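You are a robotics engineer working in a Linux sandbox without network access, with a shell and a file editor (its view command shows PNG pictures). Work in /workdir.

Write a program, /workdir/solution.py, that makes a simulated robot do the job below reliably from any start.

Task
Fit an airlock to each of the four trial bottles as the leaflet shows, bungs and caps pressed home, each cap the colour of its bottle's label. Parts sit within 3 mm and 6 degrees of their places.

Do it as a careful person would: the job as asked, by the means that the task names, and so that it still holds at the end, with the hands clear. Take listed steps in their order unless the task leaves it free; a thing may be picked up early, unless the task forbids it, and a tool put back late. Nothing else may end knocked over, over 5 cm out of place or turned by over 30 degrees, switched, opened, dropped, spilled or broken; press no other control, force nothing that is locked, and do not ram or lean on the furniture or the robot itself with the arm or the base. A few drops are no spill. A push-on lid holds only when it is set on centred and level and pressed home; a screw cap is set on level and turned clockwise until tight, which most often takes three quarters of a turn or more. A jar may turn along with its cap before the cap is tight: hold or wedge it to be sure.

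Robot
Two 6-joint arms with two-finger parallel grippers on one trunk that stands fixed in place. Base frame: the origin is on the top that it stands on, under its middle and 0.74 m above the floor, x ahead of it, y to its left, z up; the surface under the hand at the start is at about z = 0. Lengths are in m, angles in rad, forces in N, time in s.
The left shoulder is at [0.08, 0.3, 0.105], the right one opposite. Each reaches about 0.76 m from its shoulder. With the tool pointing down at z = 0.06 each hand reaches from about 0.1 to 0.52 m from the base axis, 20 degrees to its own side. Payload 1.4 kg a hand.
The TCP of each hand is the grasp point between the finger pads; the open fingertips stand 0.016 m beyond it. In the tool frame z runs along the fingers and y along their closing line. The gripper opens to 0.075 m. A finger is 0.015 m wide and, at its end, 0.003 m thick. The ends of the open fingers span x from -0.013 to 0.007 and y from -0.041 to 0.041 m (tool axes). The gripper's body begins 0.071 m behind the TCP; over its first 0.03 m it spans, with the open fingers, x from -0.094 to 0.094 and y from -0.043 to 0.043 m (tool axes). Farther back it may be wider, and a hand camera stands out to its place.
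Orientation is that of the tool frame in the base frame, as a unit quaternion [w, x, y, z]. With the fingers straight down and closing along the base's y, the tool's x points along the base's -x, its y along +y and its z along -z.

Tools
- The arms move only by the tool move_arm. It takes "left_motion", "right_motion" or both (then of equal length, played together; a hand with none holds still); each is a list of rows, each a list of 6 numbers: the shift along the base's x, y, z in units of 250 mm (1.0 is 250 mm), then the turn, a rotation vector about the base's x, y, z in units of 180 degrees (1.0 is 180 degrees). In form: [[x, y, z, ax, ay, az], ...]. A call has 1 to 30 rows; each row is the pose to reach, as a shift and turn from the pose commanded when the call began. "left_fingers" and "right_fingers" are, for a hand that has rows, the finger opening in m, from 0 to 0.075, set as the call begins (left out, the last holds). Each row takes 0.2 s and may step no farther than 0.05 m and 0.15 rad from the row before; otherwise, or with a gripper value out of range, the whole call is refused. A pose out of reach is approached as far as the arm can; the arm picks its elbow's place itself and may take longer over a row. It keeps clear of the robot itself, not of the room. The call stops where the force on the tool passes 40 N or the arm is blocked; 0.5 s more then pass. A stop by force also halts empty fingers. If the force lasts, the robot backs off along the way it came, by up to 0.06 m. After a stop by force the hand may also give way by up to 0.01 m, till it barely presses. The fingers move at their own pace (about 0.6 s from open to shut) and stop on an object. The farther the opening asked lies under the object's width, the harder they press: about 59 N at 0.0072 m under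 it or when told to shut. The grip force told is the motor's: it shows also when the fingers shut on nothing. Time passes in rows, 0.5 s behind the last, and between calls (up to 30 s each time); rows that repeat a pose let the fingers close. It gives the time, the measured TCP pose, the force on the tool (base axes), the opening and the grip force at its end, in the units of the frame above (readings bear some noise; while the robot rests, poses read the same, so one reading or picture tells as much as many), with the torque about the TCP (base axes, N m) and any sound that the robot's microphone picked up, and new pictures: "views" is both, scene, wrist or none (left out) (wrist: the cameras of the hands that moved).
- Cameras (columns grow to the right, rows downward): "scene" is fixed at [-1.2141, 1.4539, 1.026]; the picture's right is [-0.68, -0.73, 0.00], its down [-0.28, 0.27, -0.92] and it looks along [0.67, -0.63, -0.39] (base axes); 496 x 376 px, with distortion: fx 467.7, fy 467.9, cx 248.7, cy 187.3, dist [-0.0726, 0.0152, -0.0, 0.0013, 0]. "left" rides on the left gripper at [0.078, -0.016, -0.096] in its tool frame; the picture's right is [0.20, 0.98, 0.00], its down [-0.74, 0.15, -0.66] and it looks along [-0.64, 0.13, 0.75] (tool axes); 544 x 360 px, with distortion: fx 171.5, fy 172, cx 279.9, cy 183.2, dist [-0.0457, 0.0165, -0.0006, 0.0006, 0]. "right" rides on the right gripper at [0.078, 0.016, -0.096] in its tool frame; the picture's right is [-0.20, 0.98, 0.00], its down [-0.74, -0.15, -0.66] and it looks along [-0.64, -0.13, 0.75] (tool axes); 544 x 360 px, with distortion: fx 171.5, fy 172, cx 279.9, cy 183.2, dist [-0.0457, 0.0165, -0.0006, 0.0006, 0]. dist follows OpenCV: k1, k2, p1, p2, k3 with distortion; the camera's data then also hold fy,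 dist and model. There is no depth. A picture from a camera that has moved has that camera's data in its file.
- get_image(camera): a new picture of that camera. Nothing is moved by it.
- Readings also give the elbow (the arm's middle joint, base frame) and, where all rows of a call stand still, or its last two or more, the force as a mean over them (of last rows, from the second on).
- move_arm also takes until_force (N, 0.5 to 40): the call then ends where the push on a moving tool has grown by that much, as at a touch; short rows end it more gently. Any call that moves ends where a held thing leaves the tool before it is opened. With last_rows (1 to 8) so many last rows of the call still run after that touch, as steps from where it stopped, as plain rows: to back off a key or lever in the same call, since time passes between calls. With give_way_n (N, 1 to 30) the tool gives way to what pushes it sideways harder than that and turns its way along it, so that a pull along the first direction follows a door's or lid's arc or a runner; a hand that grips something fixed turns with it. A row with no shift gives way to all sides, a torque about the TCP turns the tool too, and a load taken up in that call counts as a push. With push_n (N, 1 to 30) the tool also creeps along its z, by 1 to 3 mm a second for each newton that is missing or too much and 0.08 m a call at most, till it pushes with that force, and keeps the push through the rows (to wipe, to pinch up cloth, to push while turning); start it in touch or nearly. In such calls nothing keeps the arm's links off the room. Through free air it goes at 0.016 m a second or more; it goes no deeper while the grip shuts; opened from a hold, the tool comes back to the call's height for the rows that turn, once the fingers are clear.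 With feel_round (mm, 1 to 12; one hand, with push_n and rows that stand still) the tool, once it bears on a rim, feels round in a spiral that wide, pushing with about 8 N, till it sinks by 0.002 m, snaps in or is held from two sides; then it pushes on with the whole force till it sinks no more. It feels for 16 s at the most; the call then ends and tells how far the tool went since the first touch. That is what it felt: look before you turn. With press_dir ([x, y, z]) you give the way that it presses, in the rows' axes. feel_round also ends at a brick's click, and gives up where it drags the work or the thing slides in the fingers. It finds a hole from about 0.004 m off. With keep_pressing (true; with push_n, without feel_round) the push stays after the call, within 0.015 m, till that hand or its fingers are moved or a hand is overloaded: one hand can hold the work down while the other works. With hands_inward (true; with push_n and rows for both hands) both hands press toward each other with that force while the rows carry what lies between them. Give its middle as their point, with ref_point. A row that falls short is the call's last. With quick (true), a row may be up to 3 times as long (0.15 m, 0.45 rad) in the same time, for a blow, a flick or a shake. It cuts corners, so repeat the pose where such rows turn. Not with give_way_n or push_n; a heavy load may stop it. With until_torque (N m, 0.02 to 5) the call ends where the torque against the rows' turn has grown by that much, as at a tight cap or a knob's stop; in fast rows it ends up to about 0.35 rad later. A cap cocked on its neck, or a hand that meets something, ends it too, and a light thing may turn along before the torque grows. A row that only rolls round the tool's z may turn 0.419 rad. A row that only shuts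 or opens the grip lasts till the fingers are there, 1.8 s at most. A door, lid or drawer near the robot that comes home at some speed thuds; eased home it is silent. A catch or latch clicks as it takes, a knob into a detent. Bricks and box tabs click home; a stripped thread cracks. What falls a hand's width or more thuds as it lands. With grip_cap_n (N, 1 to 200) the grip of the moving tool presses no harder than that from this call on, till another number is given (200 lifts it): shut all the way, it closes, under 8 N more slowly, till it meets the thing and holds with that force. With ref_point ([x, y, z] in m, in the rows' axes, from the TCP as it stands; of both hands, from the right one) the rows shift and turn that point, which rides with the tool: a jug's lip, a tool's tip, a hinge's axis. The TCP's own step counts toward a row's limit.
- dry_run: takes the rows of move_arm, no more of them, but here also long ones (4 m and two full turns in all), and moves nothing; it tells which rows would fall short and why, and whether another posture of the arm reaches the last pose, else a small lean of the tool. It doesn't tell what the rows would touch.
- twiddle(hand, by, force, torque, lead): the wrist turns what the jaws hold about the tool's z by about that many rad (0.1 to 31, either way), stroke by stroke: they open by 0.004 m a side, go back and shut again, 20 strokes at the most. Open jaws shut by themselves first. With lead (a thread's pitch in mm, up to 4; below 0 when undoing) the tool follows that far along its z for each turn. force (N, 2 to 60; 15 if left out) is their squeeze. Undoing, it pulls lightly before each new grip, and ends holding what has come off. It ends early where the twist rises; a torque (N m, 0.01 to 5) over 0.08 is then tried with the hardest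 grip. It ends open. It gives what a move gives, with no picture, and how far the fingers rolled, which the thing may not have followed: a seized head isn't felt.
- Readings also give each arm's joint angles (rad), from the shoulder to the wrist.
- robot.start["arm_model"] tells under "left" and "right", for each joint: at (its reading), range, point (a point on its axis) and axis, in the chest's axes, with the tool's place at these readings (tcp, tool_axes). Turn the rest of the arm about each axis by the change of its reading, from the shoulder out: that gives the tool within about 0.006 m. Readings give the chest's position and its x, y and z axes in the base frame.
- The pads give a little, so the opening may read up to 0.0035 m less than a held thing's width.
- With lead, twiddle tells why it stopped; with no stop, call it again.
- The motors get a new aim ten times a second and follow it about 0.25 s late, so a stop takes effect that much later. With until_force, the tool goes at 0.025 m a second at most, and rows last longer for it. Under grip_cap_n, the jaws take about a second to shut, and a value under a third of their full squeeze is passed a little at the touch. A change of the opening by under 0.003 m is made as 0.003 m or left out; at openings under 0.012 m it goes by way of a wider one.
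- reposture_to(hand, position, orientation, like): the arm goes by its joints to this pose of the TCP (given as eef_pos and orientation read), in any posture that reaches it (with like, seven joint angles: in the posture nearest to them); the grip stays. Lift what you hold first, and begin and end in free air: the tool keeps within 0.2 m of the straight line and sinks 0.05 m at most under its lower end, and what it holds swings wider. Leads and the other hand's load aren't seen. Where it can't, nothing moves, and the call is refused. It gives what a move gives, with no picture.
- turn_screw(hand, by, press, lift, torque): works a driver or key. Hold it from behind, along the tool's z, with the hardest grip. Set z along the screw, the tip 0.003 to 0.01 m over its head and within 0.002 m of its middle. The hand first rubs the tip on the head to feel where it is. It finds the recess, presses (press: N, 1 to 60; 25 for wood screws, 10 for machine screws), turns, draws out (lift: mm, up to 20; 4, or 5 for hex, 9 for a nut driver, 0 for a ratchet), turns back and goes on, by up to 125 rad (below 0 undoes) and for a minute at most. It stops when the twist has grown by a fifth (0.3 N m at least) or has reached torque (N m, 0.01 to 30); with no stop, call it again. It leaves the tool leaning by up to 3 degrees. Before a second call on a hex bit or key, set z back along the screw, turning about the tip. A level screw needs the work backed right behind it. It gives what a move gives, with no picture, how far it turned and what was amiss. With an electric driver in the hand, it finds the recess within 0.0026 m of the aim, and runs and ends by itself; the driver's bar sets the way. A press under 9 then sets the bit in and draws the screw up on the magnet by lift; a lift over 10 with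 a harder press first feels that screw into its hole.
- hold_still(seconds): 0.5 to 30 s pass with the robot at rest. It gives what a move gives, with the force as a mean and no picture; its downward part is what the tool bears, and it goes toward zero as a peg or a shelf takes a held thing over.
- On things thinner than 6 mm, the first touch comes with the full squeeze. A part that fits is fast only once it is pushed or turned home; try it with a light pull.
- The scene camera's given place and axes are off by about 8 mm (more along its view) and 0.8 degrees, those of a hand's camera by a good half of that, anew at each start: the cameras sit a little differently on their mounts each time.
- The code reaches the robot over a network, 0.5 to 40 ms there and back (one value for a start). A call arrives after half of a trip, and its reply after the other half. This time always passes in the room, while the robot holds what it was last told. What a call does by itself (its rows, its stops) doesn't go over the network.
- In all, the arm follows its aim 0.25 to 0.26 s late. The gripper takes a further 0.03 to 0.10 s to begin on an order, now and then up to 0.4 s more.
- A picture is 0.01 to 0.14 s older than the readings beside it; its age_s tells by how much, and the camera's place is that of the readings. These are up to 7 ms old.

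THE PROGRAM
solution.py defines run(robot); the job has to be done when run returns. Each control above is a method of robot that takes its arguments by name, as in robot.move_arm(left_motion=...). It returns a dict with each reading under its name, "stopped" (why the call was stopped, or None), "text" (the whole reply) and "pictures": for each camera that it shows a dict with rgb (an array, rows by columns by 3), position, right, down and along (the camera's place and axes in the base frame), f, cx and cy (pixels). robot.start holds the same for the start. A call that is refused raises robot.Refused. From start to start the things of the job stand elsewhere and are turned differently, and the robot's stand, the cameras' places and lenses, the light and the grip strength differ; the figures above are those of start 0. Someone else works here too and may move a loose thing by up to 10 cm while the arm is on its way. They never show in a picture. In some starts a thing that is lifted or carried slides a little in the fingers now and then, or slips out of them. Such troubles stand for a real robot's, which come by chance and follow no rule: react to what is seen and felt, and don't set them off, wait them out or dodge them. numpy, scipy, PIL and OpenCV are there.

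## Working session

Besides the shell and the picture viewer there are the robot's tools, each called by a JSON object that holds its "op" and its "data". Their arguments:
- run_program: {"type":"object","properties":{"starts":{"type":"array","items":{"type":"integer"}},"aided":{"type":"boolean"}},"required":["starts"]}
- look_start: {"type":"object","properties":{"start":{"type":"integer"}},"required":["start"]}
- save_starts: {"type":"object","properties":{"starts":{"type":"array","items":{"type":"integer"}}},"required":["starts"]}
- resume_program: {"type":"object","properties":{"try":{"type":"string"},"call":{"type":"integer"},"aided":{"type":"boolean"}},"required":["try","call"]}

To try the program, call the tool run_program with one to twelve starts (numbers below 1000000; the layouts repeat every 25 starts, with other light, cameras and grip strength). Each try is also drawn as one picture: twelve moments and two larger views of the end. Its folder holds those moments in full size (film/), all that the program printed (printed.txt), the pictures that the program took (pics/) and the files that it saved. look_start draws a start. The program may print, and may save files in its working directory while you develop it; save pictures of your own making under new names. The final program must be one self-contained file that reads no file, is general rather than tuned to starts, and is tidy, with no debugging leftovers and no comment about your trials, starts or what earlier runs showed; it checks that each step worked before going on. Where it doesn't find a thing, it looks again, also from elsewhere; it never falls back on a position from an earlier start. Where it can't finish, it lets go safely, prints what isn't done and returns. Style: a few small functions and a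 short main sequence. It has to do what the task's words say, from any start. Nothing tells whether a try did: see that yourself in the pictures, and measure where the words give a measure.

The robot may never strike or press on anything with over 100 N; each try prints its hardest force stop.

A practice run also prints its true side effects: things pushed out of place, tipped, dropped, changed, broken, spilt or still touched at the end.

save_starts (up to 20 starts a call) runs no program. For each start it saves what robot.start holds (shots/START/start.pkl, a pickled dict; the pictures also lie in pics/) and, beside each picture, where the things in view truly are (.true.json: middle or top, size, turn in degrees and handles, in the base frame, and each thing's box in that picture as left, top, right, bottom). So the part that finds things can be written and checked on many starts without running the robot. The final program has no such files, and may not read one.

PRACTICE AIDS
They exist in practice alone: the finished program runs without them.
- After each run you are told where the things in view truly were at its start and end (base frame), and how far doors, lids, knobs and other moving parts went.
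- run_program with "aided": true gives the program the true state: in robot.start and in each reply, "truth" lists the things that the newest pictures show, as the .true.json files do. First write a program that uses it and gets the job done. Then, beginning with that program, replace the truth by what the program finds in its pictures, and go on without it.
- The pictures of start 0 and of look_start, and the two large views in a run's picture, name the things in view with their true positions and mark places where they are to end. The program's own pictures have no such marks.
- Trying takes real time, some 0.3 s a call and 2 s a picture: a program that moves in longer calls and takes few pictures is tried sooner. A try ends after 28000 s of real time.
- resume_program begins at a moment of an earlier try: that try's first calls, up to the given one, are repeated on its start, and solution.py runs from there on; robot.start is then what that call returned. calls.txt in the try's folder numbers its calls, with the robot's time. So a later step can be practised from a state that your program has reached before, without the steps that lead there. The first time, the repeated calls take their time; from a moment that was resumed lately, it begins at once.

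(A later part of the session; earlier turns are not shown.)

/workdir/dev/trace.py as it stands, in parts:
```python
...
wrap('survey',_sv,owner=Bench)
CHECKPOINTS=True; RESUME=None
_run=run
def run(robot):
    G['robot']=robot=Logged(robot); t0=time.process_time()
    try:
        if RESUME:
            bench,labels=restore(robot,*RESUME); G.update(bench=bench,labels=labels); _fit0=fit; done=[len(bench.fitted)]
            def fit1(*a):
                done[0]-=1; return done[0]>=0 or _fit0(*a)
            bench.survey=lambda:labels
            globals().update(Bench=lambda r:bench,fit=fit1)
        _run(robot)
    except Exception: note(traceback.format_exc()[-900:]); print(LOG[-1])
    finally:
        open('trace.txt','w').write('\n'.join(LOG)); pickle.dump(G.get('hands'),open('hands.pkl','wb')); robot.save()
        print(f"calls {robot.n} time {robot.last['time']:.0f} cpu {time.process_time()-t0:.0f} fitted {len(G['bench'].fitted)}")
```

```bash
cd /workdir; sed -i 's/^CHECKPOINTS=True; RESUME=None/CHECKPOINTS=True; RESUME=None; _print=print; print=lambda *a:0/; s/print(LOG\[-1\])/_print(LOG[-1][-300:])/; s/        print(f"calls/        _print(f"calls/' dev/trace.py; grep -v "view " runs/020_start100/trace.txt | cut -c1-150 | sed -n '8,200p' | grep -v "grab\|FIT"
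```

```text
c55 t92 plan left bung [-29.9 374.1  24.5] tilt 0 pitch 35 merit 0.96 goal
c58 t110   close True 0.82 err [-0.2  0.6 -0.5] tilt 0.2/0 true [-30. 375.  25.]
c68 t130   hand 2 [-1.8  0.2 -0.1 -1.4] err [-0.1 -0.3  0.5] tilt 1.1/0 true [ -58. -122.  179.]
c75 t142   slide True [ 0.9 -0.2  1.7]/2 [ 1.1 -0.2  1.5]/2
c78 t147   press True snap 10:145/12 15:142/17 0:146/-2
c80 t149 plan left bung [-94.6 232.2  24.5] tilt 0 pitch 30 merit 0.98 goal
c84 t156 TROUBLE the bung is not where it was seen
c90 t165   missing 2 []
c90 t165 plan left bung [ -5.2 278.9  24.5] tilt 0 pitch 30 merit 0.97 goal
c93 t170   close True 0.53 err [-0.3  2.1 -0.4] tilt 0.1/0 true [ -6. 279.  25.]
c102 t186   hand 2 [-1.1  0.3  0.1  0.7] err [ 0.1 -0.1  0.9] tilt 1.0/1 true [-61. -41. 180.]
c106 t193   slide True [1.2 0.1 2.4]/1 [0.9 0.2 1.6]/1
c109 t197   press True snap 10:146/10 15:143/15 0:147/1
c111 t200 plan left bung [ -6.3 225.2  24.5] tilt 0 pitch 30 merit 0.97 goal
c115 t206   close True 0.77 err [ 0.1  2.  -0.4] tilt 0.1/0 true [ -7. 226.  25.]
c125 t225   hand 2 [-2.8  0.1  1.2  2.2] err [1.  0.5 0.1] tilt 1.9/0 true [-56.  42. 181.]
c132 t236   slide True [1.3 0.6 1.1]/3 [1.3 0.5 1.1]/3
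c135 t241   press True snap 10:146/13 15:144/18 0:146/-0
c137 t244 plan left bung [-185.   299.6   16.3] tilt 90 pitch -110 merit 0.16 DETOUR [-115.   270.    25.3]
c141 t254   close True 0.80 err [-0.5  0.2  0.3] tilt 89.9/90 true [-185.  300.   16.]
c149 t270 plan left bung [-115.   270.    25.3] tilt 90 pitch -45 merit 0.92 goal
c153 t277   close False 0.79 err [-0.6 -2.1  0.3] tilt 72.0/74 true [-110.  278.   24.]
c153 t277 plan left bung [-110.6  275.9   24.3] tilt 72 pitch -35 merit 0.95 goal
c156 t279   close False 0.77 err [-3.5  1.5  0.3] tilt 72.0/74 true [-110.  278.   24.]
c156 t279 plan left bung [-113.5  279.5   24.3] tilt 72 pitch -35 merit 0.92 goal
c159 t282   close False 0.77 err [ 0.2 -0.3  0.4] tilt 72.0/74 true [-110.  278.   24.]
c159 t282 plan left bung [-109.8  277.7   24.4] tilt 72 pitch -35 merit 0.94 goal
c162 t285   close True 0.75 err [-0.  -0.8  0.3] tilt 72.0/74 true [-110.  278.   24.]
c172 t303   hand 2 [-1.1  0.1  0.  -2.5] err [ 1.3  1.3 -0.3] tilt 2.8/4 true [-60. 119. 182.]
c176 t309   slide True [1.  0.2 3.4]/1 [ 0.9 -0.4  1. ]/3
c179 t315   press True snap 10:144/10 15:141/17 0:145/1
c181 t318 plan left body [172.2 288.   46. ] tilt 0 pitch 40 merit 0.95 goal
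c186 t329   close True 0.61 err [ 3.1 -0.2  0.1] tilt 0.1/0 true [170. 288.  46.]
c200 t358   hand 2 [ 1.4  0.4 -2.2 -2.2] err [-0.4  0.  -0.2] tilt 1.9/0 true [ -57. -117.  228.]
c207 t370   slide True [ 0.7 -0.2 12. ]/1 [ 0.7 -0.4  0.6]/1
c210 t375   press True  10:179/10 15:178/16 0:183/-1
c212 t378 plan left body [136.4 381.   25.8] tilt 90 pitch -60 merit 0.86 goal
c216 t388   close True 0.47 err [-0.1  1.3  0.8] tilt 90.0/89 true [132. 382.  25.]
c227 t417   hand 2 [ 0.7  0.1 -4.4 -0.3] err [ 0.1 -0.9  2. ] tilt 0.2/1 true [-62. -40. 228.]
c234 t429   slide True [ 0.5  0.5 14.4]/-1 [0.4 0.5 1.6]/1
c237 t436   press True  10:180/13 15:179/17 0:183/0
c239 t440 plan left body [-133.4  349.1   25.9] tilt 90 pitch 80 merit 0.78 goal
c245 t456   close True 0.67 err [-1.9  0.4 -0.1] tilt 89.8/90 true [-134.  351.   26.]
c254 t477   hand 2 [-0.9  0.1 -1.1 -0.1] err [-1.2  0.   0.7] tilt 0.6/0 true [-57.  40. 228.]
c258 t484   slide False [ 0.8  0.5 21.4]/4
c261 t485   hand 2 [-0.6 -0.   0.7 -1.1] err [-1.1 -0.2  0.9] tilt 1.2/1 true [-58.  39. 223.]
c268 t496   slide True [-0.1  1.1 14.6]/0 [0.4 0.4 0.6]/2
c271 t503   press True  10:179/12 15:176/16 0:181/3
c273 t506 plan left body [ 33.3 338.2  25.8] tilt 90 pitch 90 merit 0.71 goal
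c275 t512 TROUBLE no free way for the left arm
c277 t515 plan left body [ 33.3 338.2  25.8] tilt 90 pitch 90 merit 0.71 goal
c282 t526   close True 0.62 err [-0.3  1.3 -0.2] tilt 89.7/90 true [ 32. 340.  26.]
c292 t550   hand 2 [-0.8  0.1 -2.4 -1. ] err [-0.8 -0.6  0.4] tilt 1.0/1 true [-62. 122. 227.]
c298 t560   slide True [ 0.6 -0.7 13.2]/1 [ 0.5 -0.3  2.1]/1
c301 t567   press True  10:177/11 15:176/16 0:181/1
c303 t570 plan right cup [  17.1 -250.1   28. ] tilt 0 pitch 35 merit 0.96 goal
c307 t579   close True 0.77 err [ 1.6 -0.5 -0. ] tilt 0.2/0 true [  17. -251.   28.]
c318 t601   hand 2 [-2.6 -0.2 -2.2 -0.7] err [ 0.1 -0.7  0. ] tilt 1.2/1 true [ -60. -119.  269.]
c325 t612   slide True [-0.2  0.2  4.2]/0 [ 0.3 -0.3  0.3]/2
c326 t613   press True  0:229/0
c328 t616 plan right cup [-156.3 -139.9   28. ] tilt 0 pitch 35 merit 0.96 goal
c333 t630   close True 0.85 err [-1.1  1.5 -0. ] tilt 0.3/0 true [-155. -140.   28.]
c342 t649   hand 2 [-1.1  0.6 -3.  -2.2] err [-0.8 -0.8  0. ] tilt 3.3/1 true [-61. -39. 269.]
c346 t656   slide True [ 0.5 -1.1  4.3]/1 [ 0.5 -0.8  0.2]/1
c347 t657   press True  0:229/0
c349 t660 plan left cup [-140.1 -194.7   28. ] tilt 0 pitch 35 merit 0.95 goal
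c355 t674   close True 0.71 err [-0.2 -0.8  0. ] tilt 0.1/0 true [-139. -195.   28.]
c366 t695   hand 2 [ 0.2  0.3 -2.  -0.7] err [-0.2  0.6  0.3] tilt 0.8/0 true [-61.  41. 265.]
c373 t706   slide True [-0.4 -0.4  4.3]/0 [ 0.3 -0.4  1.3]/1
c374 t708   press True  0:229/1
c376 t710 plan right cup [ -82.9 -200.4   28. ] tilt 0 pitch 45 merit 0.92 goal
c380 t719   close True 0.70 err [ 0.6  0.8 -0. ] tilt 0.2/0 true [ -82. -201.   28.]
c393 t747   hand 2 [-0.  -0.3 -2.1 -1.1] err [-0.   0.   0.4] tilt 2.1/1 true [-60. 118. 269.]
c400 t758   slide True [-0.2  0.5  3.5]/-0 [ 0.2  0.4 -0.5]/1
c401 t759   press True  0:228/1
c403 t762 plan right blue [  12.8 -333.8   16.5] tilt 0 pitch 35 merit 0.94 goal
c407 t773   close True 0.85 err [ 0.7 -0.3 -0.4] tilt 0.1/0 true [  14. -335.   17.]
c418 t794   hand 2 [-0.1 -0.1 -3.3 -1.7] err [-0.3  0.1  0.3] tilt 2.5/1 true [ -61. -121.  258.]
c424 t803   slide True [1.3 0.3 1.7]/3 [1.6 0.3 1.6]/4
c427 t808   press True snap 10:224/13 15:220/16 0:225/3
c429 t812 plan right green [ -77.6 -292.2   16.6] tilt 0 pitch 35 merit 0.94 goal
c433 t818   close True 0.85 err [ 0.4 -0.4 -0.4] tilt 0.1/0 true [ -77. -292.   17.]
c443 t842   hand 2 [-0.4 -0.  -1.3  1.4] err [-0.3 -0.9  0.5] tilt 0.9/1 true [-60. -41. 255.]
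c450 t854   slide False [ 0.   0.7 11.1]/5
c452 t855   hand 1 [-1.5 -0.1  2.3  0.3] err [ 0.2  1.9 -0.4] tilt 0.3/1 true [-60. -39. 251.]
c458 t864   slide True [1.3 1.7 0.6]/3 [1.6 1.5 0.6]/4
c460 t868   press True snap 10:221/12 0:223/3
c462 t871 plan right yellow [ -78.1 -386.6   13.3] tilt 18 pitch 35 merit 0.94 goal
c466 t881   close True 0.85 err [-0.  -2.  -0.7] tilt 18.1/21 true [ -78. -387.   14.]
c477 t907   hand 2 [ 0.5  0.1 -3.1  5.2] err [-1.  -0.9  0.4] tilt 5.0/2 true [-60.  38. 255.]
c481 t914   slide True [-0.2  0.9  1.1]/2 [-0.4  0.4  0.8]/2
c484 t920   press True snap 10:222/11 15:219/17 0:223/-1
c486 t922 plan right red [ 129.4 -392.3   12.5] tilt 15 pitch 45 merit 0.90 goal
c490 t932   close True 0.69 err [-0.1 -3.1 -0.7] tilt 14.5/16 true [ 129. -393.   13.]
c500 t958   hand 2 [ 0.9 -0.1 -5.1  4.1] err [-0.5 -0.7  0.5] tilt 3.9/2 true [-60. 115. 256.]
c507 t969   slide True [0.9 2.1 2.5]/3 [1.5 3.1 2.8]/4
c510 t976   press True snap 10:221/12 15:216/17 0:222/2
```

```bash
cd /workdir; for d in runs/019* runs/020*; do echo $d $(stat -c '%y' $d/solution.py $d/trace.txt $d/film.png | cut -c12-19) first $(ls -l --time-style=+%T $d/pics | sed -n 2p | awk '{print $6}') $(stat -c '%y' $d/cp*.pkl | cut -c12-19 | sort | sed -n '1p;$p'); done; grep -v "view \|grab\|press" runs/020_start116/trace.txt | cut -c1-170 | sed -n '5,75p'
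```

```text
runs/019_start100 20:18:55 20:44:06 00:00:00 first 00:00:00 20:20:03 20:41:52
runs/020_start100 21:00:11 21:19:50 00:00:00 first 00:00:00 21:01:46 21:19:42
runs/020_start116 21:00:11 22:33:20 00:00:00 first 00:00:00 21:01:43 22:33:02
runs/020_start117 21:00:10 21:20:03 00:00:00 first 00:00:00 21:01:45 21:19:57
runs/020_start118 21:00:11 21:11:54 00:00:00 first 00:00:00 21:01:50 21:11:53
c56 t91   missing 22 []
c56 t91   missing 22 []
c56 t91 labels ['red', 'yellow', 'green', 'blue']
c56 t91 plan left bung [-156.9  367.2   24.5] tilt 0 pitch 30 merit 0.98 goal
c59 t110   close True 0.83 err [ 0.3  1.6 -0.5] tilt 0.1/0 true [-156.  367.   25.]
c71 t136   hand 2 [-0.5  0.3 -1.5 -0.3] err [0.1 0.5 0.6] tilt 0.3/1 true [ -58. -119.  179.]
c75 t143   slide True [-1.3  0.4  2. ]/0 [-1.   0.6  1.1]/1
c80 t150 FIT bung True
c80 t150 plan left bung [-12.  287.1  24.5] tilt 0 pitch 30 merit 0.98 goal
c84 t158   close True 0.73 err [ 0.1  1.2 -0.4] tilt 0.2/0 true [-13. 287.  25.]
c94 t179   hand 2 [-1.3  0.3 -1.5  2.6] err [0.3 0.5 0.7] tilt 2.6/1 true [-59. -40. 181.]
c98 t185   slide True [1.1 0.9 1. ]/0 [1.2 0.9 0.9]/3
c103 t193 FIT bung True
c103 t193 plan left bung [-115.7  238.4   24.5] tilt 0 pitch 30 merit 0.98 goal
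c107 t199   close True 0.75 err [-0.9  1.9 -0.5] tilt 0.1/0 true [-115.  238.   25.]
c116 t214   hand 2 [-1.7  0.2 -1.   3.9] err [0.1 0.6 0.6] tilt 4.2/1 true [-62.  40. 181.]
c122 t223   slide True [-0.1  0.6  1.5]/2 [-0.1  0.6  1.5]/2
c127 t230 FIT bung True
c127 t230 plan left bung [-150.2 -121.6   24.5] tilt 0 pitch 30 merit 0.98 goal
c133 t243   close True 0.76 err [-3.  -2.1 -0.5] tilt 0.0/0 true [-149. -120.   25.]
c142 t264   hand 2 [0.4 0.1 0.  0.5] err [0.5 0.6 1. ] tilt 0.6/1 true [-62. 119. 178.]
c145 t269   slide True [ 0.2 -0.1  2.5]/1 [0.5 0.1 1.6]/3
c150 t276 FIT bung True
c150 t276 plan left body [ -0.9 394.7  46. ] tilt 0 pitch 30 merit 0.98 goal
c154 t282   close True 0.41 err [-0.5  2.6  0. ] tilt 0.1/0 true [ -1. 393.  46.]
c164 t309   hand 2 [-2.2 -0.1 -0.2 -0.1] err [-0.7 -1.   0.9] tilt 0.8/1 true [ -57. -120.  226.]
c169 t317   slide True [ 0.4 -0.6 11. ]/-0 [ 0.7 -0.7  0.9]/0
c174 t325 FIT body True
c174 t325 plan left body [ 75.  343.3  25.8] tilt 90 pitch 90 merit 0.74 goal
c178 t332   close True 0.51 err [-0.1  1.2 -0.2] tilt 89.9/90 true [ 73. 344.  26.]
c187 t350   hand 2 [-0.4 -0.  -0.  -0.1] err [-1.1 -1.8  0.5] tilt 0.3/0 true [-57. -37. 226.]
c194 t361   slide False [-0.2  0.  22.5]/4
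c197 t362   hand 2 [-0.   0.  -0.1  0.2] err [-1.1 -1.7  1.5] tilt 0.3/1 true [-59. -38. 223.]
c201 t369   slide False [-0.2 -0.3 24.8]/3
c207 t377   slide False [ 0.6  0.5 25.9]/4
c214 t388   slide False [ 0.5 -0.9 22.8]/4
c221 t399   slide True [-0.3  0.8 16.4]/2 [-0.3  0.5  1.1]/3
c226 t409 FIT body True
c226 t409 plan left body [-54.1 228.4  25.8] tilt 90 pitch -100 merit 0.48 DETOUR [-55. 450.  17.]
c231 t428   close True 0.53 err [-0.5  0.8 -0.2] tilt 89.8/90 true [-56. 227.  26.]
c240 t448 plan left body [-55. 450.  17.] tilt 90 pitch -45 merit 0.92 goal
c244 t454   close True 0.60 err [-0.9  2.3 -0.1] tilt 90.0/90 true [-55. 450.  17.]
c255 t476   hand 2 [-1.   0.3 -1.8 -0.6] err [-0.3 -2.1  2.1] tilt 1.9/2 true [-61.  42. 227.]
c262 t488   slide False [ 0.3  0.4 24.7]/5
c266 t490   hand 2 [0.4 0.1 0.3 0.4] err [ 0.2 -2.1  2.9] tilt 0.4/1 true [-59.  42. 219.]
c272 t500   slide True [ 0.4 -1.4 11.9]/1 [ 0.6 -1.2  2. ]/2
c277 t509 FIT body True
c277 t509 plan left body [146.1 275.4  26. ] tilt 90 pitch -130 merit 0.10 DETOUR [-70. 285.  26.]
c283 t536   close True 0.46 err [ 0.4  0.4 -0.2] tilt 89.8/90 true [141. 275.  26.]
c292 t553 plan left body [-70. 285.  26.] tilt 90 pitch -80 merit 0.52 goal
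c296 t558   close True 0.51 err [-1.   0.4 -0.1] tilt 89.9/90 true [-72. 283.  26.]
c307 t587   hand 2 [ 1.7 -0.2 -2.9 -1.8] err [-1.1 -0.9  1.3] tilt 1.8/2 true [-61. 121. 229.]
c312 t595   slide False [-1.  -0.5 23. ]/3
c316 t601   hand 2 [ 0.1 -0.2  0.1 -0.1] err [-1.8 -0.3  1.5] tilt 0.5/2 true [-58. 123. 221.]
c321 t609   slide False [-1.2 -0.7 22.4]/3
c326 t616   slide False [-1.4 -0.7 24.5]/4
c329 t621   slide False [ 1.2 -0.6 21.5]/2
c336 t631   slide False [-1.2 -0.5 24.3]/5
c340 t637   slide False [-0.6 -2.2 22.1]/3
c345 t645   slide True [-1.  -0.  19.8]/2 [-0.8 -0.6  0.2]/2
c350 t656 FIT body True
c350 t656 plan right cup [ -92.  -362.9   28. ] tilt 0 pitch 40 merit 0.94 goal
c354 t664   close True 0.85 err [ 0.4 -1.4  0. ] tilt 0.0/0 true [ -91. -363.   28.]
c364 t684   hand 2 [ 1.4  0.2 -1.6  1.1] err [-0.2  0.2 -0. ] tilt 1.0/1 true [ -61. -124.  266.]
c370 t693   slide True [-0.4 -0.6  3.5]/1 [ 0.1 -1.1 -0.7]/2
c373 t697 FIT cup True
c373 t697 plan left cup [ -97.7 -263.2   28. ] tilt 0 pitch 35 merit 0.96 goal
c378 t709   close True 0.48 err [-1.3 -2.1  0. ] tilt 0.1/0 true [ -97. -263.   28.]
c387 t728   hand 2 [-1.5  0.3 -2.8 -2.5] err [ 0.2  0.9 -0.2] tilt 3.1/1 true [-61. -42. 271.]
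c392 t736   slide True [0.3 0.3 6. ]/1 [-0.5  0.2  0.1]/3
c395 t744 FIT cup True
```

```bash
cd /workdir && wc -l src/* && cat dev/build.sh
```

```text
  119 src/a_geometry.py
  123 src/b_shapes.py
  211 src/c_vision.py
  217 src/d_parts.py
  187 src/e_arms.py
   36 src/f_routes.py
   26 src/g_survey.py
   95 src/h_grasps.py
  123 src/i_bench.py
  206 src/j_skills.py
   15 src/k_main.py
 1358 total
#!/bin/bash
# usage: build.sh [dev tail files]
cd /workdir; python3 - "$@" <<'P'
import glob,sys
s='\n\n'.join(open(f).read() for f in sorted(glob.glob('src/*_*.py')))
for f in sys.argv[1:]: s+=open(f).read()
open('solution.py','w').write(s); compile(s,'solution.py','exec')
P
```

```bash
cd /workdir && cat src/a_geometry* src/b_shapes* src/c_vision*
```

```text
import itertools

import cv2
import numpy as np
from scipy.linalg import block_diag
from scipy.spatial.transform import Rotation

# ---------------------------------------------------------------------------- geometry

UP = np.array([0.0, 0.0, 1.0])
RANDOM = np.random.default_rng(0)


def length(v):
    return np.linalg.norm(v, axis=-1)


def unit(v):
    return v / (length(v)[..., None] + 1e-12)


def dot(a, b):
    return np.sum(a * b, axis=-1)


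def turn(vector):
    """Rotation matrices of rotation vectors."""
    vector = np.asarray(vector, float)
    return Rotation.from_rotvec(vector.reshape(-1, 3)).as_matrix().reshape(vector.shape + (3,))


def turn_vector(rotation):
    return Rotation.from_matrix(rotation.reshape(-1, 3, 3)).as_rotvec().reshape(rotation.shape[:-1])


def frame(place, rotation=np.eye(3)):
    """Poses as 4 x 4 matrices. Like all helpers here, it also takes stacks."""
    place = np.asarray(place, float)
    pose = np.zeros(np.broadcast_shapes(place.shape[:-1], rotation.shape[:-2]) + (4, 4))
    pose[..., :3, :3], pose[..., :3, 3], pose[..., 3, 3] = rotation, place, 1
    return pose


def frame_along(place, axis):
    """A pose whose z is the given axis."""
    axis = unit(np.asarray(axis, float))
    x = unit(np.cross(np.where(np.abs(axis[..., 1:2]) < 0.8, [0, 1, 0], [1, 0, 0]), axis))
    return frame(place, np.stack([x, np.cross(axis, x), axis], -1))


def inverse(pose):
    return np.linalg.inv(pose)


def carry(pose, points):
    return points @ pose[..., :3, :3].swapaxes(-1, -2) + pose[..., None, :3, 3]


def nudged(pose, step):
    """The pose shifted by step[:3] and turned about its own origin by step[3:], in outer axes."""
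    step = np.asarray(step, float)
    return frame(pose[..., :3, 3] + step[..., :3], turn(step[..., 3:]) @ pose[..., :3, :3])


def shifted(pose, by):
    return frame(pose[..., :3, 3] + by, pose[..., :3, :3])


def step_between(a, b):
    """The step that nudges pose a to pose b."""
    rotation = b[..., :3, :3] @ a[..., :3, :3].swapaxes(-1, -2)
    return np.concatenate([b[..., :3, 3] - a[..., :3, 3], turn_vector(rotation)], -1)


def hand_rotation(yaw, pitch):
    """Fingers down, then leant forward by pitch, then swung about the vertical by yaw."""
    yaw, pitch = np.asarray(yaw, float)[..., None], np.asarray(pitch, float)[..., None]
    return turn(yaw * UP) @ turn((np.pi - pitch) * [0, 1, 0])


# ---------------------------------------------------------------------------- an arm's links

LINKS = np.array([[0, 0, 0], [0.02, 0, 0.105], [0, 0, 0.264], [-0.06, 0, 0.245], [0, 0, 0.074], [0, 0, 0]])
AXES = np.array([[0, 0, 1], [0, 1, 0], [0, 1, 0], [0, 1, 0], [1, 0, 0], [0, 0, 1]])
TOOL = np.array([0.044, 0, 0.1663])
JOINT_LOW = np.array([-2.2, -1.535, 0.5, -1.535, -1.535, -2.059])
JOINT_HIGH = np.array([2.2, 2.059, 3.054, 1.535, 1.535, 2.059])


def link_frames(joints):
    """The frames of the six links and of the tool, seen from the arm's foot."""
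    frames, pose = [], np.eye(4)
    for i in range(6):
        pose = pose @ frame(LINKS[i], turn(joints[..., i, None] * AXES[i]))
        frames.append(pose)
    return np.stack(frames + [pose @ frame(TOOL)], -3)


def tool_at(joints):
    return link_frames(joints)[..., 6, :, :]


def joints_for(tool):
    """The elbow-up joint angles for tool poses seen from the arm's foot; nan beyond its reach."""
    rotation = tool[..., :3, :3]
    wrist = tool[..., :3, 3] - rotation @ TOOL
    heading = np.arctan2(wrist[..., 1], wrist[..., 0])
    local = turn(-heading[..., None] * UP) @ rotation
    pitch = np.arctan2(local[..., 0, 2], local[..., 2, 2]) % (2 * np.pi)
    side = -np.arcsin(np.clip(local[..., 1, 2], -1, 1))
    roll = np.arctan2(local[..., 1, 0], local[..., 1, 1])
    out = length(wrist[..., :2]) - LINKS[4, 2] * np.sin(pitch) - LINKS[1, 0]
    up = wrist[..., 2] - LINKS[4, 2] * np.cos(pitch) - LINKS[1, 2]
    upper, fore = length(LINKS[2:4])
    cosine = (out ** 2 + up ** 2 - upper ** 2 - fore ** 2) / (2 * upper * fore)
    bend = np.arccos(np.where(np.abs(cosine) < 0.98, cosine, np.nan))
    shoulder = np.arctan2(out, up) - np.arctan2(fore * np.sin(bend), upper + fore * np.cos(bend))
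    elbow = bend - np.arctan2(LINKS[3, 0], LINKS[3, 2])
    return np.stack([heading, shoulder, elbow, pitch - shoulder - elbow, side, roll], -1)
# ---------------------------------------------------------------------------- shapes


class Shape:
    """Solids (centre, half sizes, round or not) and edge samples (point, direction, two face normals)."""

    def __init__(self, solids, edges):
        self.solids = np.reshape(solids, (-1, 7)).astype(float)
        self.edges = np.reshape(edges, (-1, 4, 3)).astype(float)

    def __add__(self, other):
        return Shape(np.vstack([self.solids, other.solids]), np.vstack([self.edges, other.edges]))


def box(half_x, half_y, bottom, top, x=0.0, y=0.0):
    centre = np.array([x, y, (bottom + top) / 2])
    half, edges = np.array([half_x, half_y, (top - bottom) / 2]), []
    for i in range(3):
        along, a, b = np.roll(np.eye(3), i, 0)
        steps = np.arange(0.002 - half @ along, half @ along, 0.006)
        edges += [[centre + half * (u + v) + t * along, along, u, v] for u in (a, -a) for v in (b, -b) for t in steps]
    return Shape([*centre, *half, 0], edges)


def cone(bottom, top, bottom_radius, top_radius=None, sides=40):
    top_radius = top_radius or bottom_radius

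    def spoke(i):
        return np.array([np.cos(2 * np.pi * i / sides), np.sin(2 * np.pi * i / sides), 0])

    def face(i):
        return unit(spoke(i) * (top - bottom) + UP * (bottom_radius - top_radius))

    edges = []
    for i in range(sides):
        low, high = bottom_radius * spoke(i) + bottom * UP, top_radius * spoke(i) + top * UP
        around = np.cross(UP, spoke(i))
        edges += [[low, around, face(i), -UP], [high, around, face(i), UP]]
        edges += [[low + t * unit(high - low), unit(high - low), face(i - 0.5), face(i + 0.5)]
                  for t in np.arange(0.001, length(high - low), 0.0025 if top_radius > 0.005 else 0.001)]
    radius = (bottom_radius + top_radius) / 2
    return Shape([0, 0, (bottom + top) / 2, radius, radius, (top - bottom) / 2, 1], edges)


class Thing:
    """A shape at a pose, with the name of the colour that it shows."""

    def __init__(self, shape, pose, colour=None):
        self.shape, self.pose, self.colour = shape, pose, colour

    @property
    def place(self):
        return self.pose[:3, 3]

    @property
    def axis(self):
        return self.pose[:3, 2]

    def contour(self, eye):
        """Where its surface turns away from the eye: points, their directions and outward normals."""
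        edges = self.shape.edges @ self.pose[:3, :3].T
        sight = edges[:, 0] + self.place - eye
        on = (dot(edges[:, 2], sight) > 0) != (dot(edges[:, 3], sight) > 0)
        edges, outward = edges[on], unit(np.cross(edges[on, 1], sight[on]))
        return eye + sight[on], edges[:, 1], outward * np.sign(dot(outward, edges[:, 2] + edges[:, 3]))[:, None]


class Scene:
    """The solids of some things, for distances and lines of sight."""

    def __init__(self, things):
        self.inward = inverse(np.concatenate([t.pose @ frame(t.shape.solids[:, :3]) for t in things]))
        solids = np.concatenate([t.shape.solids for t in things])
        self.half, self.round = solids[:, 3:6], solids[:, 6] > 0

    def gaps(self, centres, radii=0.0):
        """Each ball's distance from the nearest solid: negative for an overlap, 0.03 at the most."""
        flat, radii = centres.reshape(-1, 3), np.broadcast_to(radii, centres.shape[:-1]).ravel()
        nearest = radii + 0.03
        for inward, half, is_round in zip(self.inward, self.half, self.round):
            local = np.abs(inward[:3, :3] @ flat.T + inward[:3, 3:])
            near = np.nonzero((local - half[:, None]).max(0) < nearest)[0]
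            beyond = local[:, near].T - half
            if is_round:
                beyond = np.c_[np.hypot(*local[:2, near]) - half[0], beyond[:, 2]]
            gap = length(np.maximum(beyond, 0)) + np.minimum(beyond.max(1), 0)
            nearest[near] = np.minimum(nearest[near], gap)
        return (nearest - radii).reshape(centres.shape[:-1])

    def hides(self, eye, points):
        """Which points lie behind a solid, seen from the eye."""
        start = carry(self.inward, eye[None])
        way, half = carry(self.inward, points) - start + 1e-9, self.half[:, None] - 0.0012
        first, last = (-start - np.sign(way) * half) / way, (-start + np.sign(way) * half) / way
        square = dot(way[..., :2], way[..., :2])
        middle = -dot(start[..., :2], way[..., :2]) / square
        chord = middle ** 2 - (dot(start[..., :2], start[..., :2]) - half[..., 0] ** 2) / square
        chord = np.sign(chord) * np.sqrt(np.abs(chord))
        first[self.round, :, :2] = (middle - chord)[self.round, :, None]
        last[self.round, :, :2] = (middle + chord)[self.round, :, None]
        return (np.maximum(first.max(-1), 0) < np.minimum(last.min(-1), 1)).any(0)


# ---------------------------------------------------------------------------- the workplace
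# Places are in the board's frame: from the middle of the mat, on the table, x away from the robot.

MAT_HALF, MAT_TOP = np.array([0.16, 0.38]), 0.009
BLOCK_HALF, BLOCK_TOP = 0.049, 0.036
NECKS = np.array([[-0.06, y, 0.146] for y in (0.12, 0.04, -0.04, -0.12)])

MAT = Thing(box(*MAT_HALF, 0, MAT_TOP), np.eye(4), "not wood")
RACK = Thing(box(0.046, 0.175, MAT_TOP, 0.021) + box(0.028, 0.175, 0.114, 0.122), frame([-0.06, 0, 0]), "wood")
BLOCK = Thing(box(BLOCK_HALF, BLOCK_HALF, MAT_TOP, BLOCK_TOP), frame([0.075, 0.26, 0]), "wood")
BOTTLE_NECKS = [Thing(cone(-0.021, 0, 0.018), frame(neck), "not wood") for neck in NECKS]
LANDMARKS = [MAT, RACK, BLOCK, *BOTTLE_NECKS]
TABLE = Thing(box(1, 1, -0.2, 0), np.eye(4))
FURNITURE = LANDMARKS + [
    TABLE,
    *(Thing(cone(-0.125, -0.04, 0.034), frame(neck)) for neck in NECKS),                    # bottles
    *(Thing(cone(0.02, 0.127, 0.007), frame([-0.06, y, 0])) for y in (-0.165, 0.165)),      # the rack's posts
    Thing(box(0.2, 1, 0, 1, x=0.57) + box(1, 0.2, 0, 1, y=-0.85), np.eye(4)),               # walls
]
LEAFLET = Thing(box(0.02, 0.225, 0, 0.305, x=0.02), frame([0.178, 0, 0], turn([0, 0.53, 0])))
# ---------------------------------------------------------------------------- pictures


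def ramp(value, low, high):
    return np.clip((value - low) / (high - low), 0, 1)


def pick_pixels(image, pixels):
    pixels = pixels.astype(np.float32).reshape(-1, pixels.shape[-2], 2)
    return cv2.remap(image, pixels, None, cv2.INTER_LINEAR, borderMode=cv2.BORDER_REPLICATE)


class View:
    """A hand camera's picture, with the camera's true pose as far as it is known."""

    def __init__(self, picture, joints, pose, table=None):
        self.image = cv2.GaussianBlur(picture["rgb"].astype(np.float32), (0, 0), 0.7)
        self.focus, self.centre = np.array([picture["f"], picture["fy"]]), np.array([picture["cx"], picture["cy"]])
        self.distortion, self.joints, self.pose = picture["dist"], joints, pose
        self.free = np.ones(self.image.shape[:2], np.uint8)
        self.maps, self.table_colour = {}, table

    @property
    def eye(self):
        return self.pose[:3, 3]

    def project(self, points):
        local = (points - self.eye) @ self.pose[:3, :3]
        flat = local[..., :2] / np.maximum(local[..., 2:], 1e-3)
        k1, k2, p1, p2, _ = self.distortion
        square = np.minimum(dot(flat, flat), 6)[..., None]
        scale = 1 + k1 * square + k2 * square ** 2 + 2 * (flat @ [p2, p1])[..., None]
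        return self.focus * (flat * scale + square * [p2, p1]) + self.centre

    def shows(self, pixels):
        """Which pixels lie in the picture and clear of the camera's own hand."""
        corner = np.array(self.free.shape[::-1]) - 3
        column, row = np.moveaxis(np.clip(pixels, 0, corner).astype(int), -1, 0)
        return ((pixels > 2) & (pixels < corner)).all(-1) & (self.free[row, column] > 0)

    def sees(self, points, scene):
        seen = self.shows(self.project(points))
        seen[seen] = ~scene.hides(self.eye, points[seen])
        return seen

    def likeness(self, colour):
        if colour not in self.maps:
            self.maps[colour] = colour_map(self, colour).astype(np.float32)
        return self.maps[colour]


def colour_map(view, colour):
    """How much each pixel looks like a material, judged against the colour of the table."""
    if colour in ("wood", "not wood"):
        wood = ramp(view.image[..., 0] - 0.8 * view.image[..., 2], 10, 80)
        return wood if colour == "wood" else 1 - wood
    relative = (view.image + 8) / (view.table_colour + 8)
    red, light, blue = np.moveaxis(np.log(relative), -1, 0)
    red, blue = red - light, blue - light
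    crimson = ramp(blue + 0.3 * red, 0.15, 0.27)
    pale = ramp(relative @ [-0.69, 0, 1], 0.33, 0.62) * ramp(blue - red, 0.75, 0.6)
    return {"table": lambda: ramp(blue - red, 0.2, 0.1),
            "bung": lambda: ramp(red + blue, 0.17, 0.35) * ramp(red, 0.1, 0.3) * (1 - crimson),
            "body": lambda: ramp(red, -0.42, -0.32) * (0.6 * ramp(relative @ [-3.15, 2.63, 1.11], 0.55, 1.5)
                                                       + 0.4 * pale * ramp(red, -0.05, -0.22)),
            "cup": lambda: ramp(red, -0.3, -0.16) * ramp(red, 0.2, 0) * (0.8 * pale * ramp(blue - red, 0.05, 0.2)
                                                                         + 0.2 * ramp(light, -0.6, -0.2)),
            "red": lambda: ramp(red + blue, 0.35, 0.55) * crimson,
            "yellow": lambda: ramp(blue, -0.25, -0.5) * ramp(red, 0.3, 0.15) * ramp(red, -0.4, -0.2),
            "green": lambda: ramp(red, -0.28, -0.45) * ramp(blue, 0.15, 0),
            "blue": lambda: ramp(blue, 0.33, 0.48) * ramp(red, -0.15, -0.3)}[colour]()


def table_colour(views, scene):
    spots = np.mgrid[-0.25:0.3:0.02, -0.56:0.52:0.02, 0:1].reshape(3, -1).T + 0.002 * UP
    spots = spots[(np.abs(spots[:, :2]) > MAT_HALF + 0.02).any(1)]
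    return np.median(np.vstack([pick_pixels(view.image, view.project(spots))[0, view.sees(spots, scene)]
                                for view in views]), 0)


def find_leaflet(views, scene):
    """Slide the leaflet along the mat to where it hides the table's wood."""
    across = np.arange(-0.45, 0.45, 0.005)
    points, wood, seen = carry(LEAFLET.pose, np.array([[0, y, z] for z in (0.015, 0.03) for y in across])), 0, 0.01
    for view in views:
        weight = view.sees(points, scene) * (view.eye[2] - points[:, 2] > 0.1)
        wood = wood + weight * pick_pixels(view.likeness("table"), view.project(points))[0]
        seen = seen + weight
    slides = across[np.abs(across) < 0.2]
    covered = np.abs(points[:, 1] - slides[:, None]) < 0.212
    return Thing(LEAFLET.shape, shifted(LEAFLET.pose, [0, slides[np.argmin(covered @ (wood / seen))], 0]))


def outline(view, thing, scene):
    """The visible points of a thing's outline, their pixels, outward normals and pixel gradients."""
    points, along, outward = thing.contour(view.eye)
    seen = view.sees(points, scene)
    points, along, outward = points[seen], along[seen], outward[seen]
    pixels = view.project(points)
    normals = unit(view.project(points + 1e-4 * along) - pixels) @ [[0, 1], [-1, 0]]
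    rate = dot(view.project(points + 1e-4 * outward) - pixels, normals)[:, None] / 1e-4
    return points, pixels, normals * np.sign(rate), outward * np.abs(rate)


def edge_offsets(view, colour, pixels, normals, reach):
    """How far along each normal the colour ends, in pixels, and how clearly. Pale parts may show any edge."""
    steps, pale = np.arange(-reach - 2, reach + 2.1, 0.5), colour in ("body", "cup")
    lines = pixels[:, None] + steps[:, None] * normals[:, None]
    colours = sum(pick_pixels(view.image, lines + normals[:, None] @ [[0, by], [-by, 0]]) for by in (-1.2, 0, 1.2)) / 3
    like = pick_pixels(view.likeness(colour), lines)
    contrast = length(colours[:, 5:-3] - colours[:, 3:-5]) * view.shows(lines[:, 4:-4])
    contrast *= PALE * ramp(like[:, :-8] - like[:, 8:], -0.2, 0.1) if pale else ramp(like[:, :-8] - like[:, 8:], 0, 0.3)
    steps, each = steps[4:-4], np.arange(len(pixels))
    best = np.argmax(np.sqrt(contrast) * np.exp(-0.5 * (steps / reach) ** 2), 1).clip(1, len(steps) - 2)
    best = (best + np.argmax([contrast[each, best + i] for i in (-1, 0, 1)], 0) - 1).clip(1, len(steps) - 2)
    before, peak, after = (contrast[each, best + i] for i in (-1, 0, 1))
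    fine = np.clip(0.5 * (before - after) / np.minimum(before - 2 * peak + after, -1e-6), -0.5, 0.5)
    return steps[best] + 0.5 * fine, ramp(peak, 4, 20) * (peak >= np.maximum(before, after))
PALE = 2.5


def edge_evidence(view, things, scene, reach, pivot):
    """Normal equations for the nudge about the pivot that brings the things onto their edges."""
    weight, pull, spread = np.zeros((6, 6)), np.zeros(6), max(0.5, reach / 3)
    for thing in things:
        points, pixels, normals, gradients = outline(view, thing, scene)
        if len(points):
            offsets, clarity = edge_offsets(view, thing.colour, pixels, normals, reach)
            slopes = np.c_[gradients, np.cross(points - pivot, gradients)]
            trust = clarity / (1 + (offsets / spread) ** 2) ** 2 / (3 * spread ** 2)
            weight, pull = weight + (slopes.T * trust) @ slopes, pull + slopes.T @ (trust * offsets)
    return weight, pull


def softened(weight, pull, spread):
    """The evidence that is left once an independent error of this spread is allowed for."""
    soft = np.linalg.inv(np.eye(6) + weight * spread ** 2)
    return soft @ weight, soft @ pull


# ---------------------------------------------------------------------------- calibration

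ERROR_SPREAD = np.repeat([0.02, 0.02, 0.05, 0.05, 0.006, 0.006], 3)     # foot, joint zeros, camera mount
PLAY = np.repeat([0.0005, 0.0015], 3)                                   # what no such error explains


class Calibration:
    """An arm's true foot, joint zeros and camera mount, found from the board's edges in its pictures."""

    def __init__(self, foot, mount):
        self.rough_foot, self.rough_mount = foot, mount
        self.errors, self.records = np.zeros(18), []

    @property
    def foot(self):
        return nudged(self.rough_foot, self.errors[:6])

    @property
    def mount(self):
        return nudged(self.rough_mount, self.errors[12:])

    def links(self, joints):
        return self.foot @ link_frames(joints + self.errors[6:12])

    def tool(self, joints):
        return self.links(joints)[..., 6, :, :]

    def joints(self, tool):
        return joints_for(inverse(self.foot) @ tool) - self.errors[6:12]

    def camera(self, joints):
        return self.tool(joints) @ self.mount

    def find_board(self, views):
        """Move the origin to where the pictures best show the dark mat on the wooden table."""
        share = np.linspace(-1, 1, 15)
        rim = np.array([[t, side] for t in share for side in (-1, 1)] + [[side, t] for t in share for side in (-1, 1)])
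        band = np.pad(np.vstack([rim * (MAT_HALF + 0.025), rim * (MAT_HALF - 0.025)]), [(0, 0), (0, 1)])
        middles = np.mgrid[0.22:0.45:0.01, -0.13:0.135:0.01, 0:1].reshape(3, -1).T
        wood, seen = 0, 0
        for view in views:
            pixels = view.project(middles[:, None] + band)
            shown = view.shows(pixels)
            wood, seen = wood + shown * pick_pixels(view.likeness("wood"), pixels), seen + shown
        outside, inside = np.split((wood - seen * np.sum(wood) / np.sum(seen)) / (seen + 1), 2, axis=1)
        self.rough_foot = shifted(self.rough_foot, -middles[np.argmax((outside - inside).sum(1))])
        for view in views:
            view.pose = self.camera(view.joints)

    def fit(self, views, marks, scene, reaches, keep=True):
        """Take in the views, narrowing the search for edges step by step, and correct their poses."""
        for reach in reaches:
            evidence = [edge_evidence(view, marks, scene, reach, view.eye) for view in views]
            fresh = [(view.joints, view.pose, *softened(weight, -pull, PLAY))
                     for view, (weight, pull) in zip(views, evidence)]
            self.solve(self.records + fresh)
            for view, (joints, pose, weight, pull) in zip(views, fresh):
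                step = step_between(pose, self.camera(joints))
                view.pose = nudged(pose, step + PLAY ** 2 * (pull - weight @ step))
        self.records += fresh * keep

    def solve(self, records):
        joints, poses, weights, pulls = map(np.array, zip(*records))
        errors, steps = self.errors, []
        for change in np.vstack([np.zeros(18), 1e-5 * np.eye(18)]):
            self.errors = errors + change
            steps.append(step_between(poses, self.camera(joints)))
        slopes = np.moveaxis((np.array(steps[1:]) - steps[0]) / 1e-5, 0, 1)
        weight = (slopes @ weights @ slopes.swapaxes(1, 2)).sum(0) + np.diag(ERROR_SPREAD ** -2)
        pull = (slopes @ (pulls[..., None] - weights @ steps[0][..., None])).sum(0)[:, 0]
        self.errors = errors + np.linalg.solve(weight, pull - errors / ERROR_SPREAD ** 2)
```

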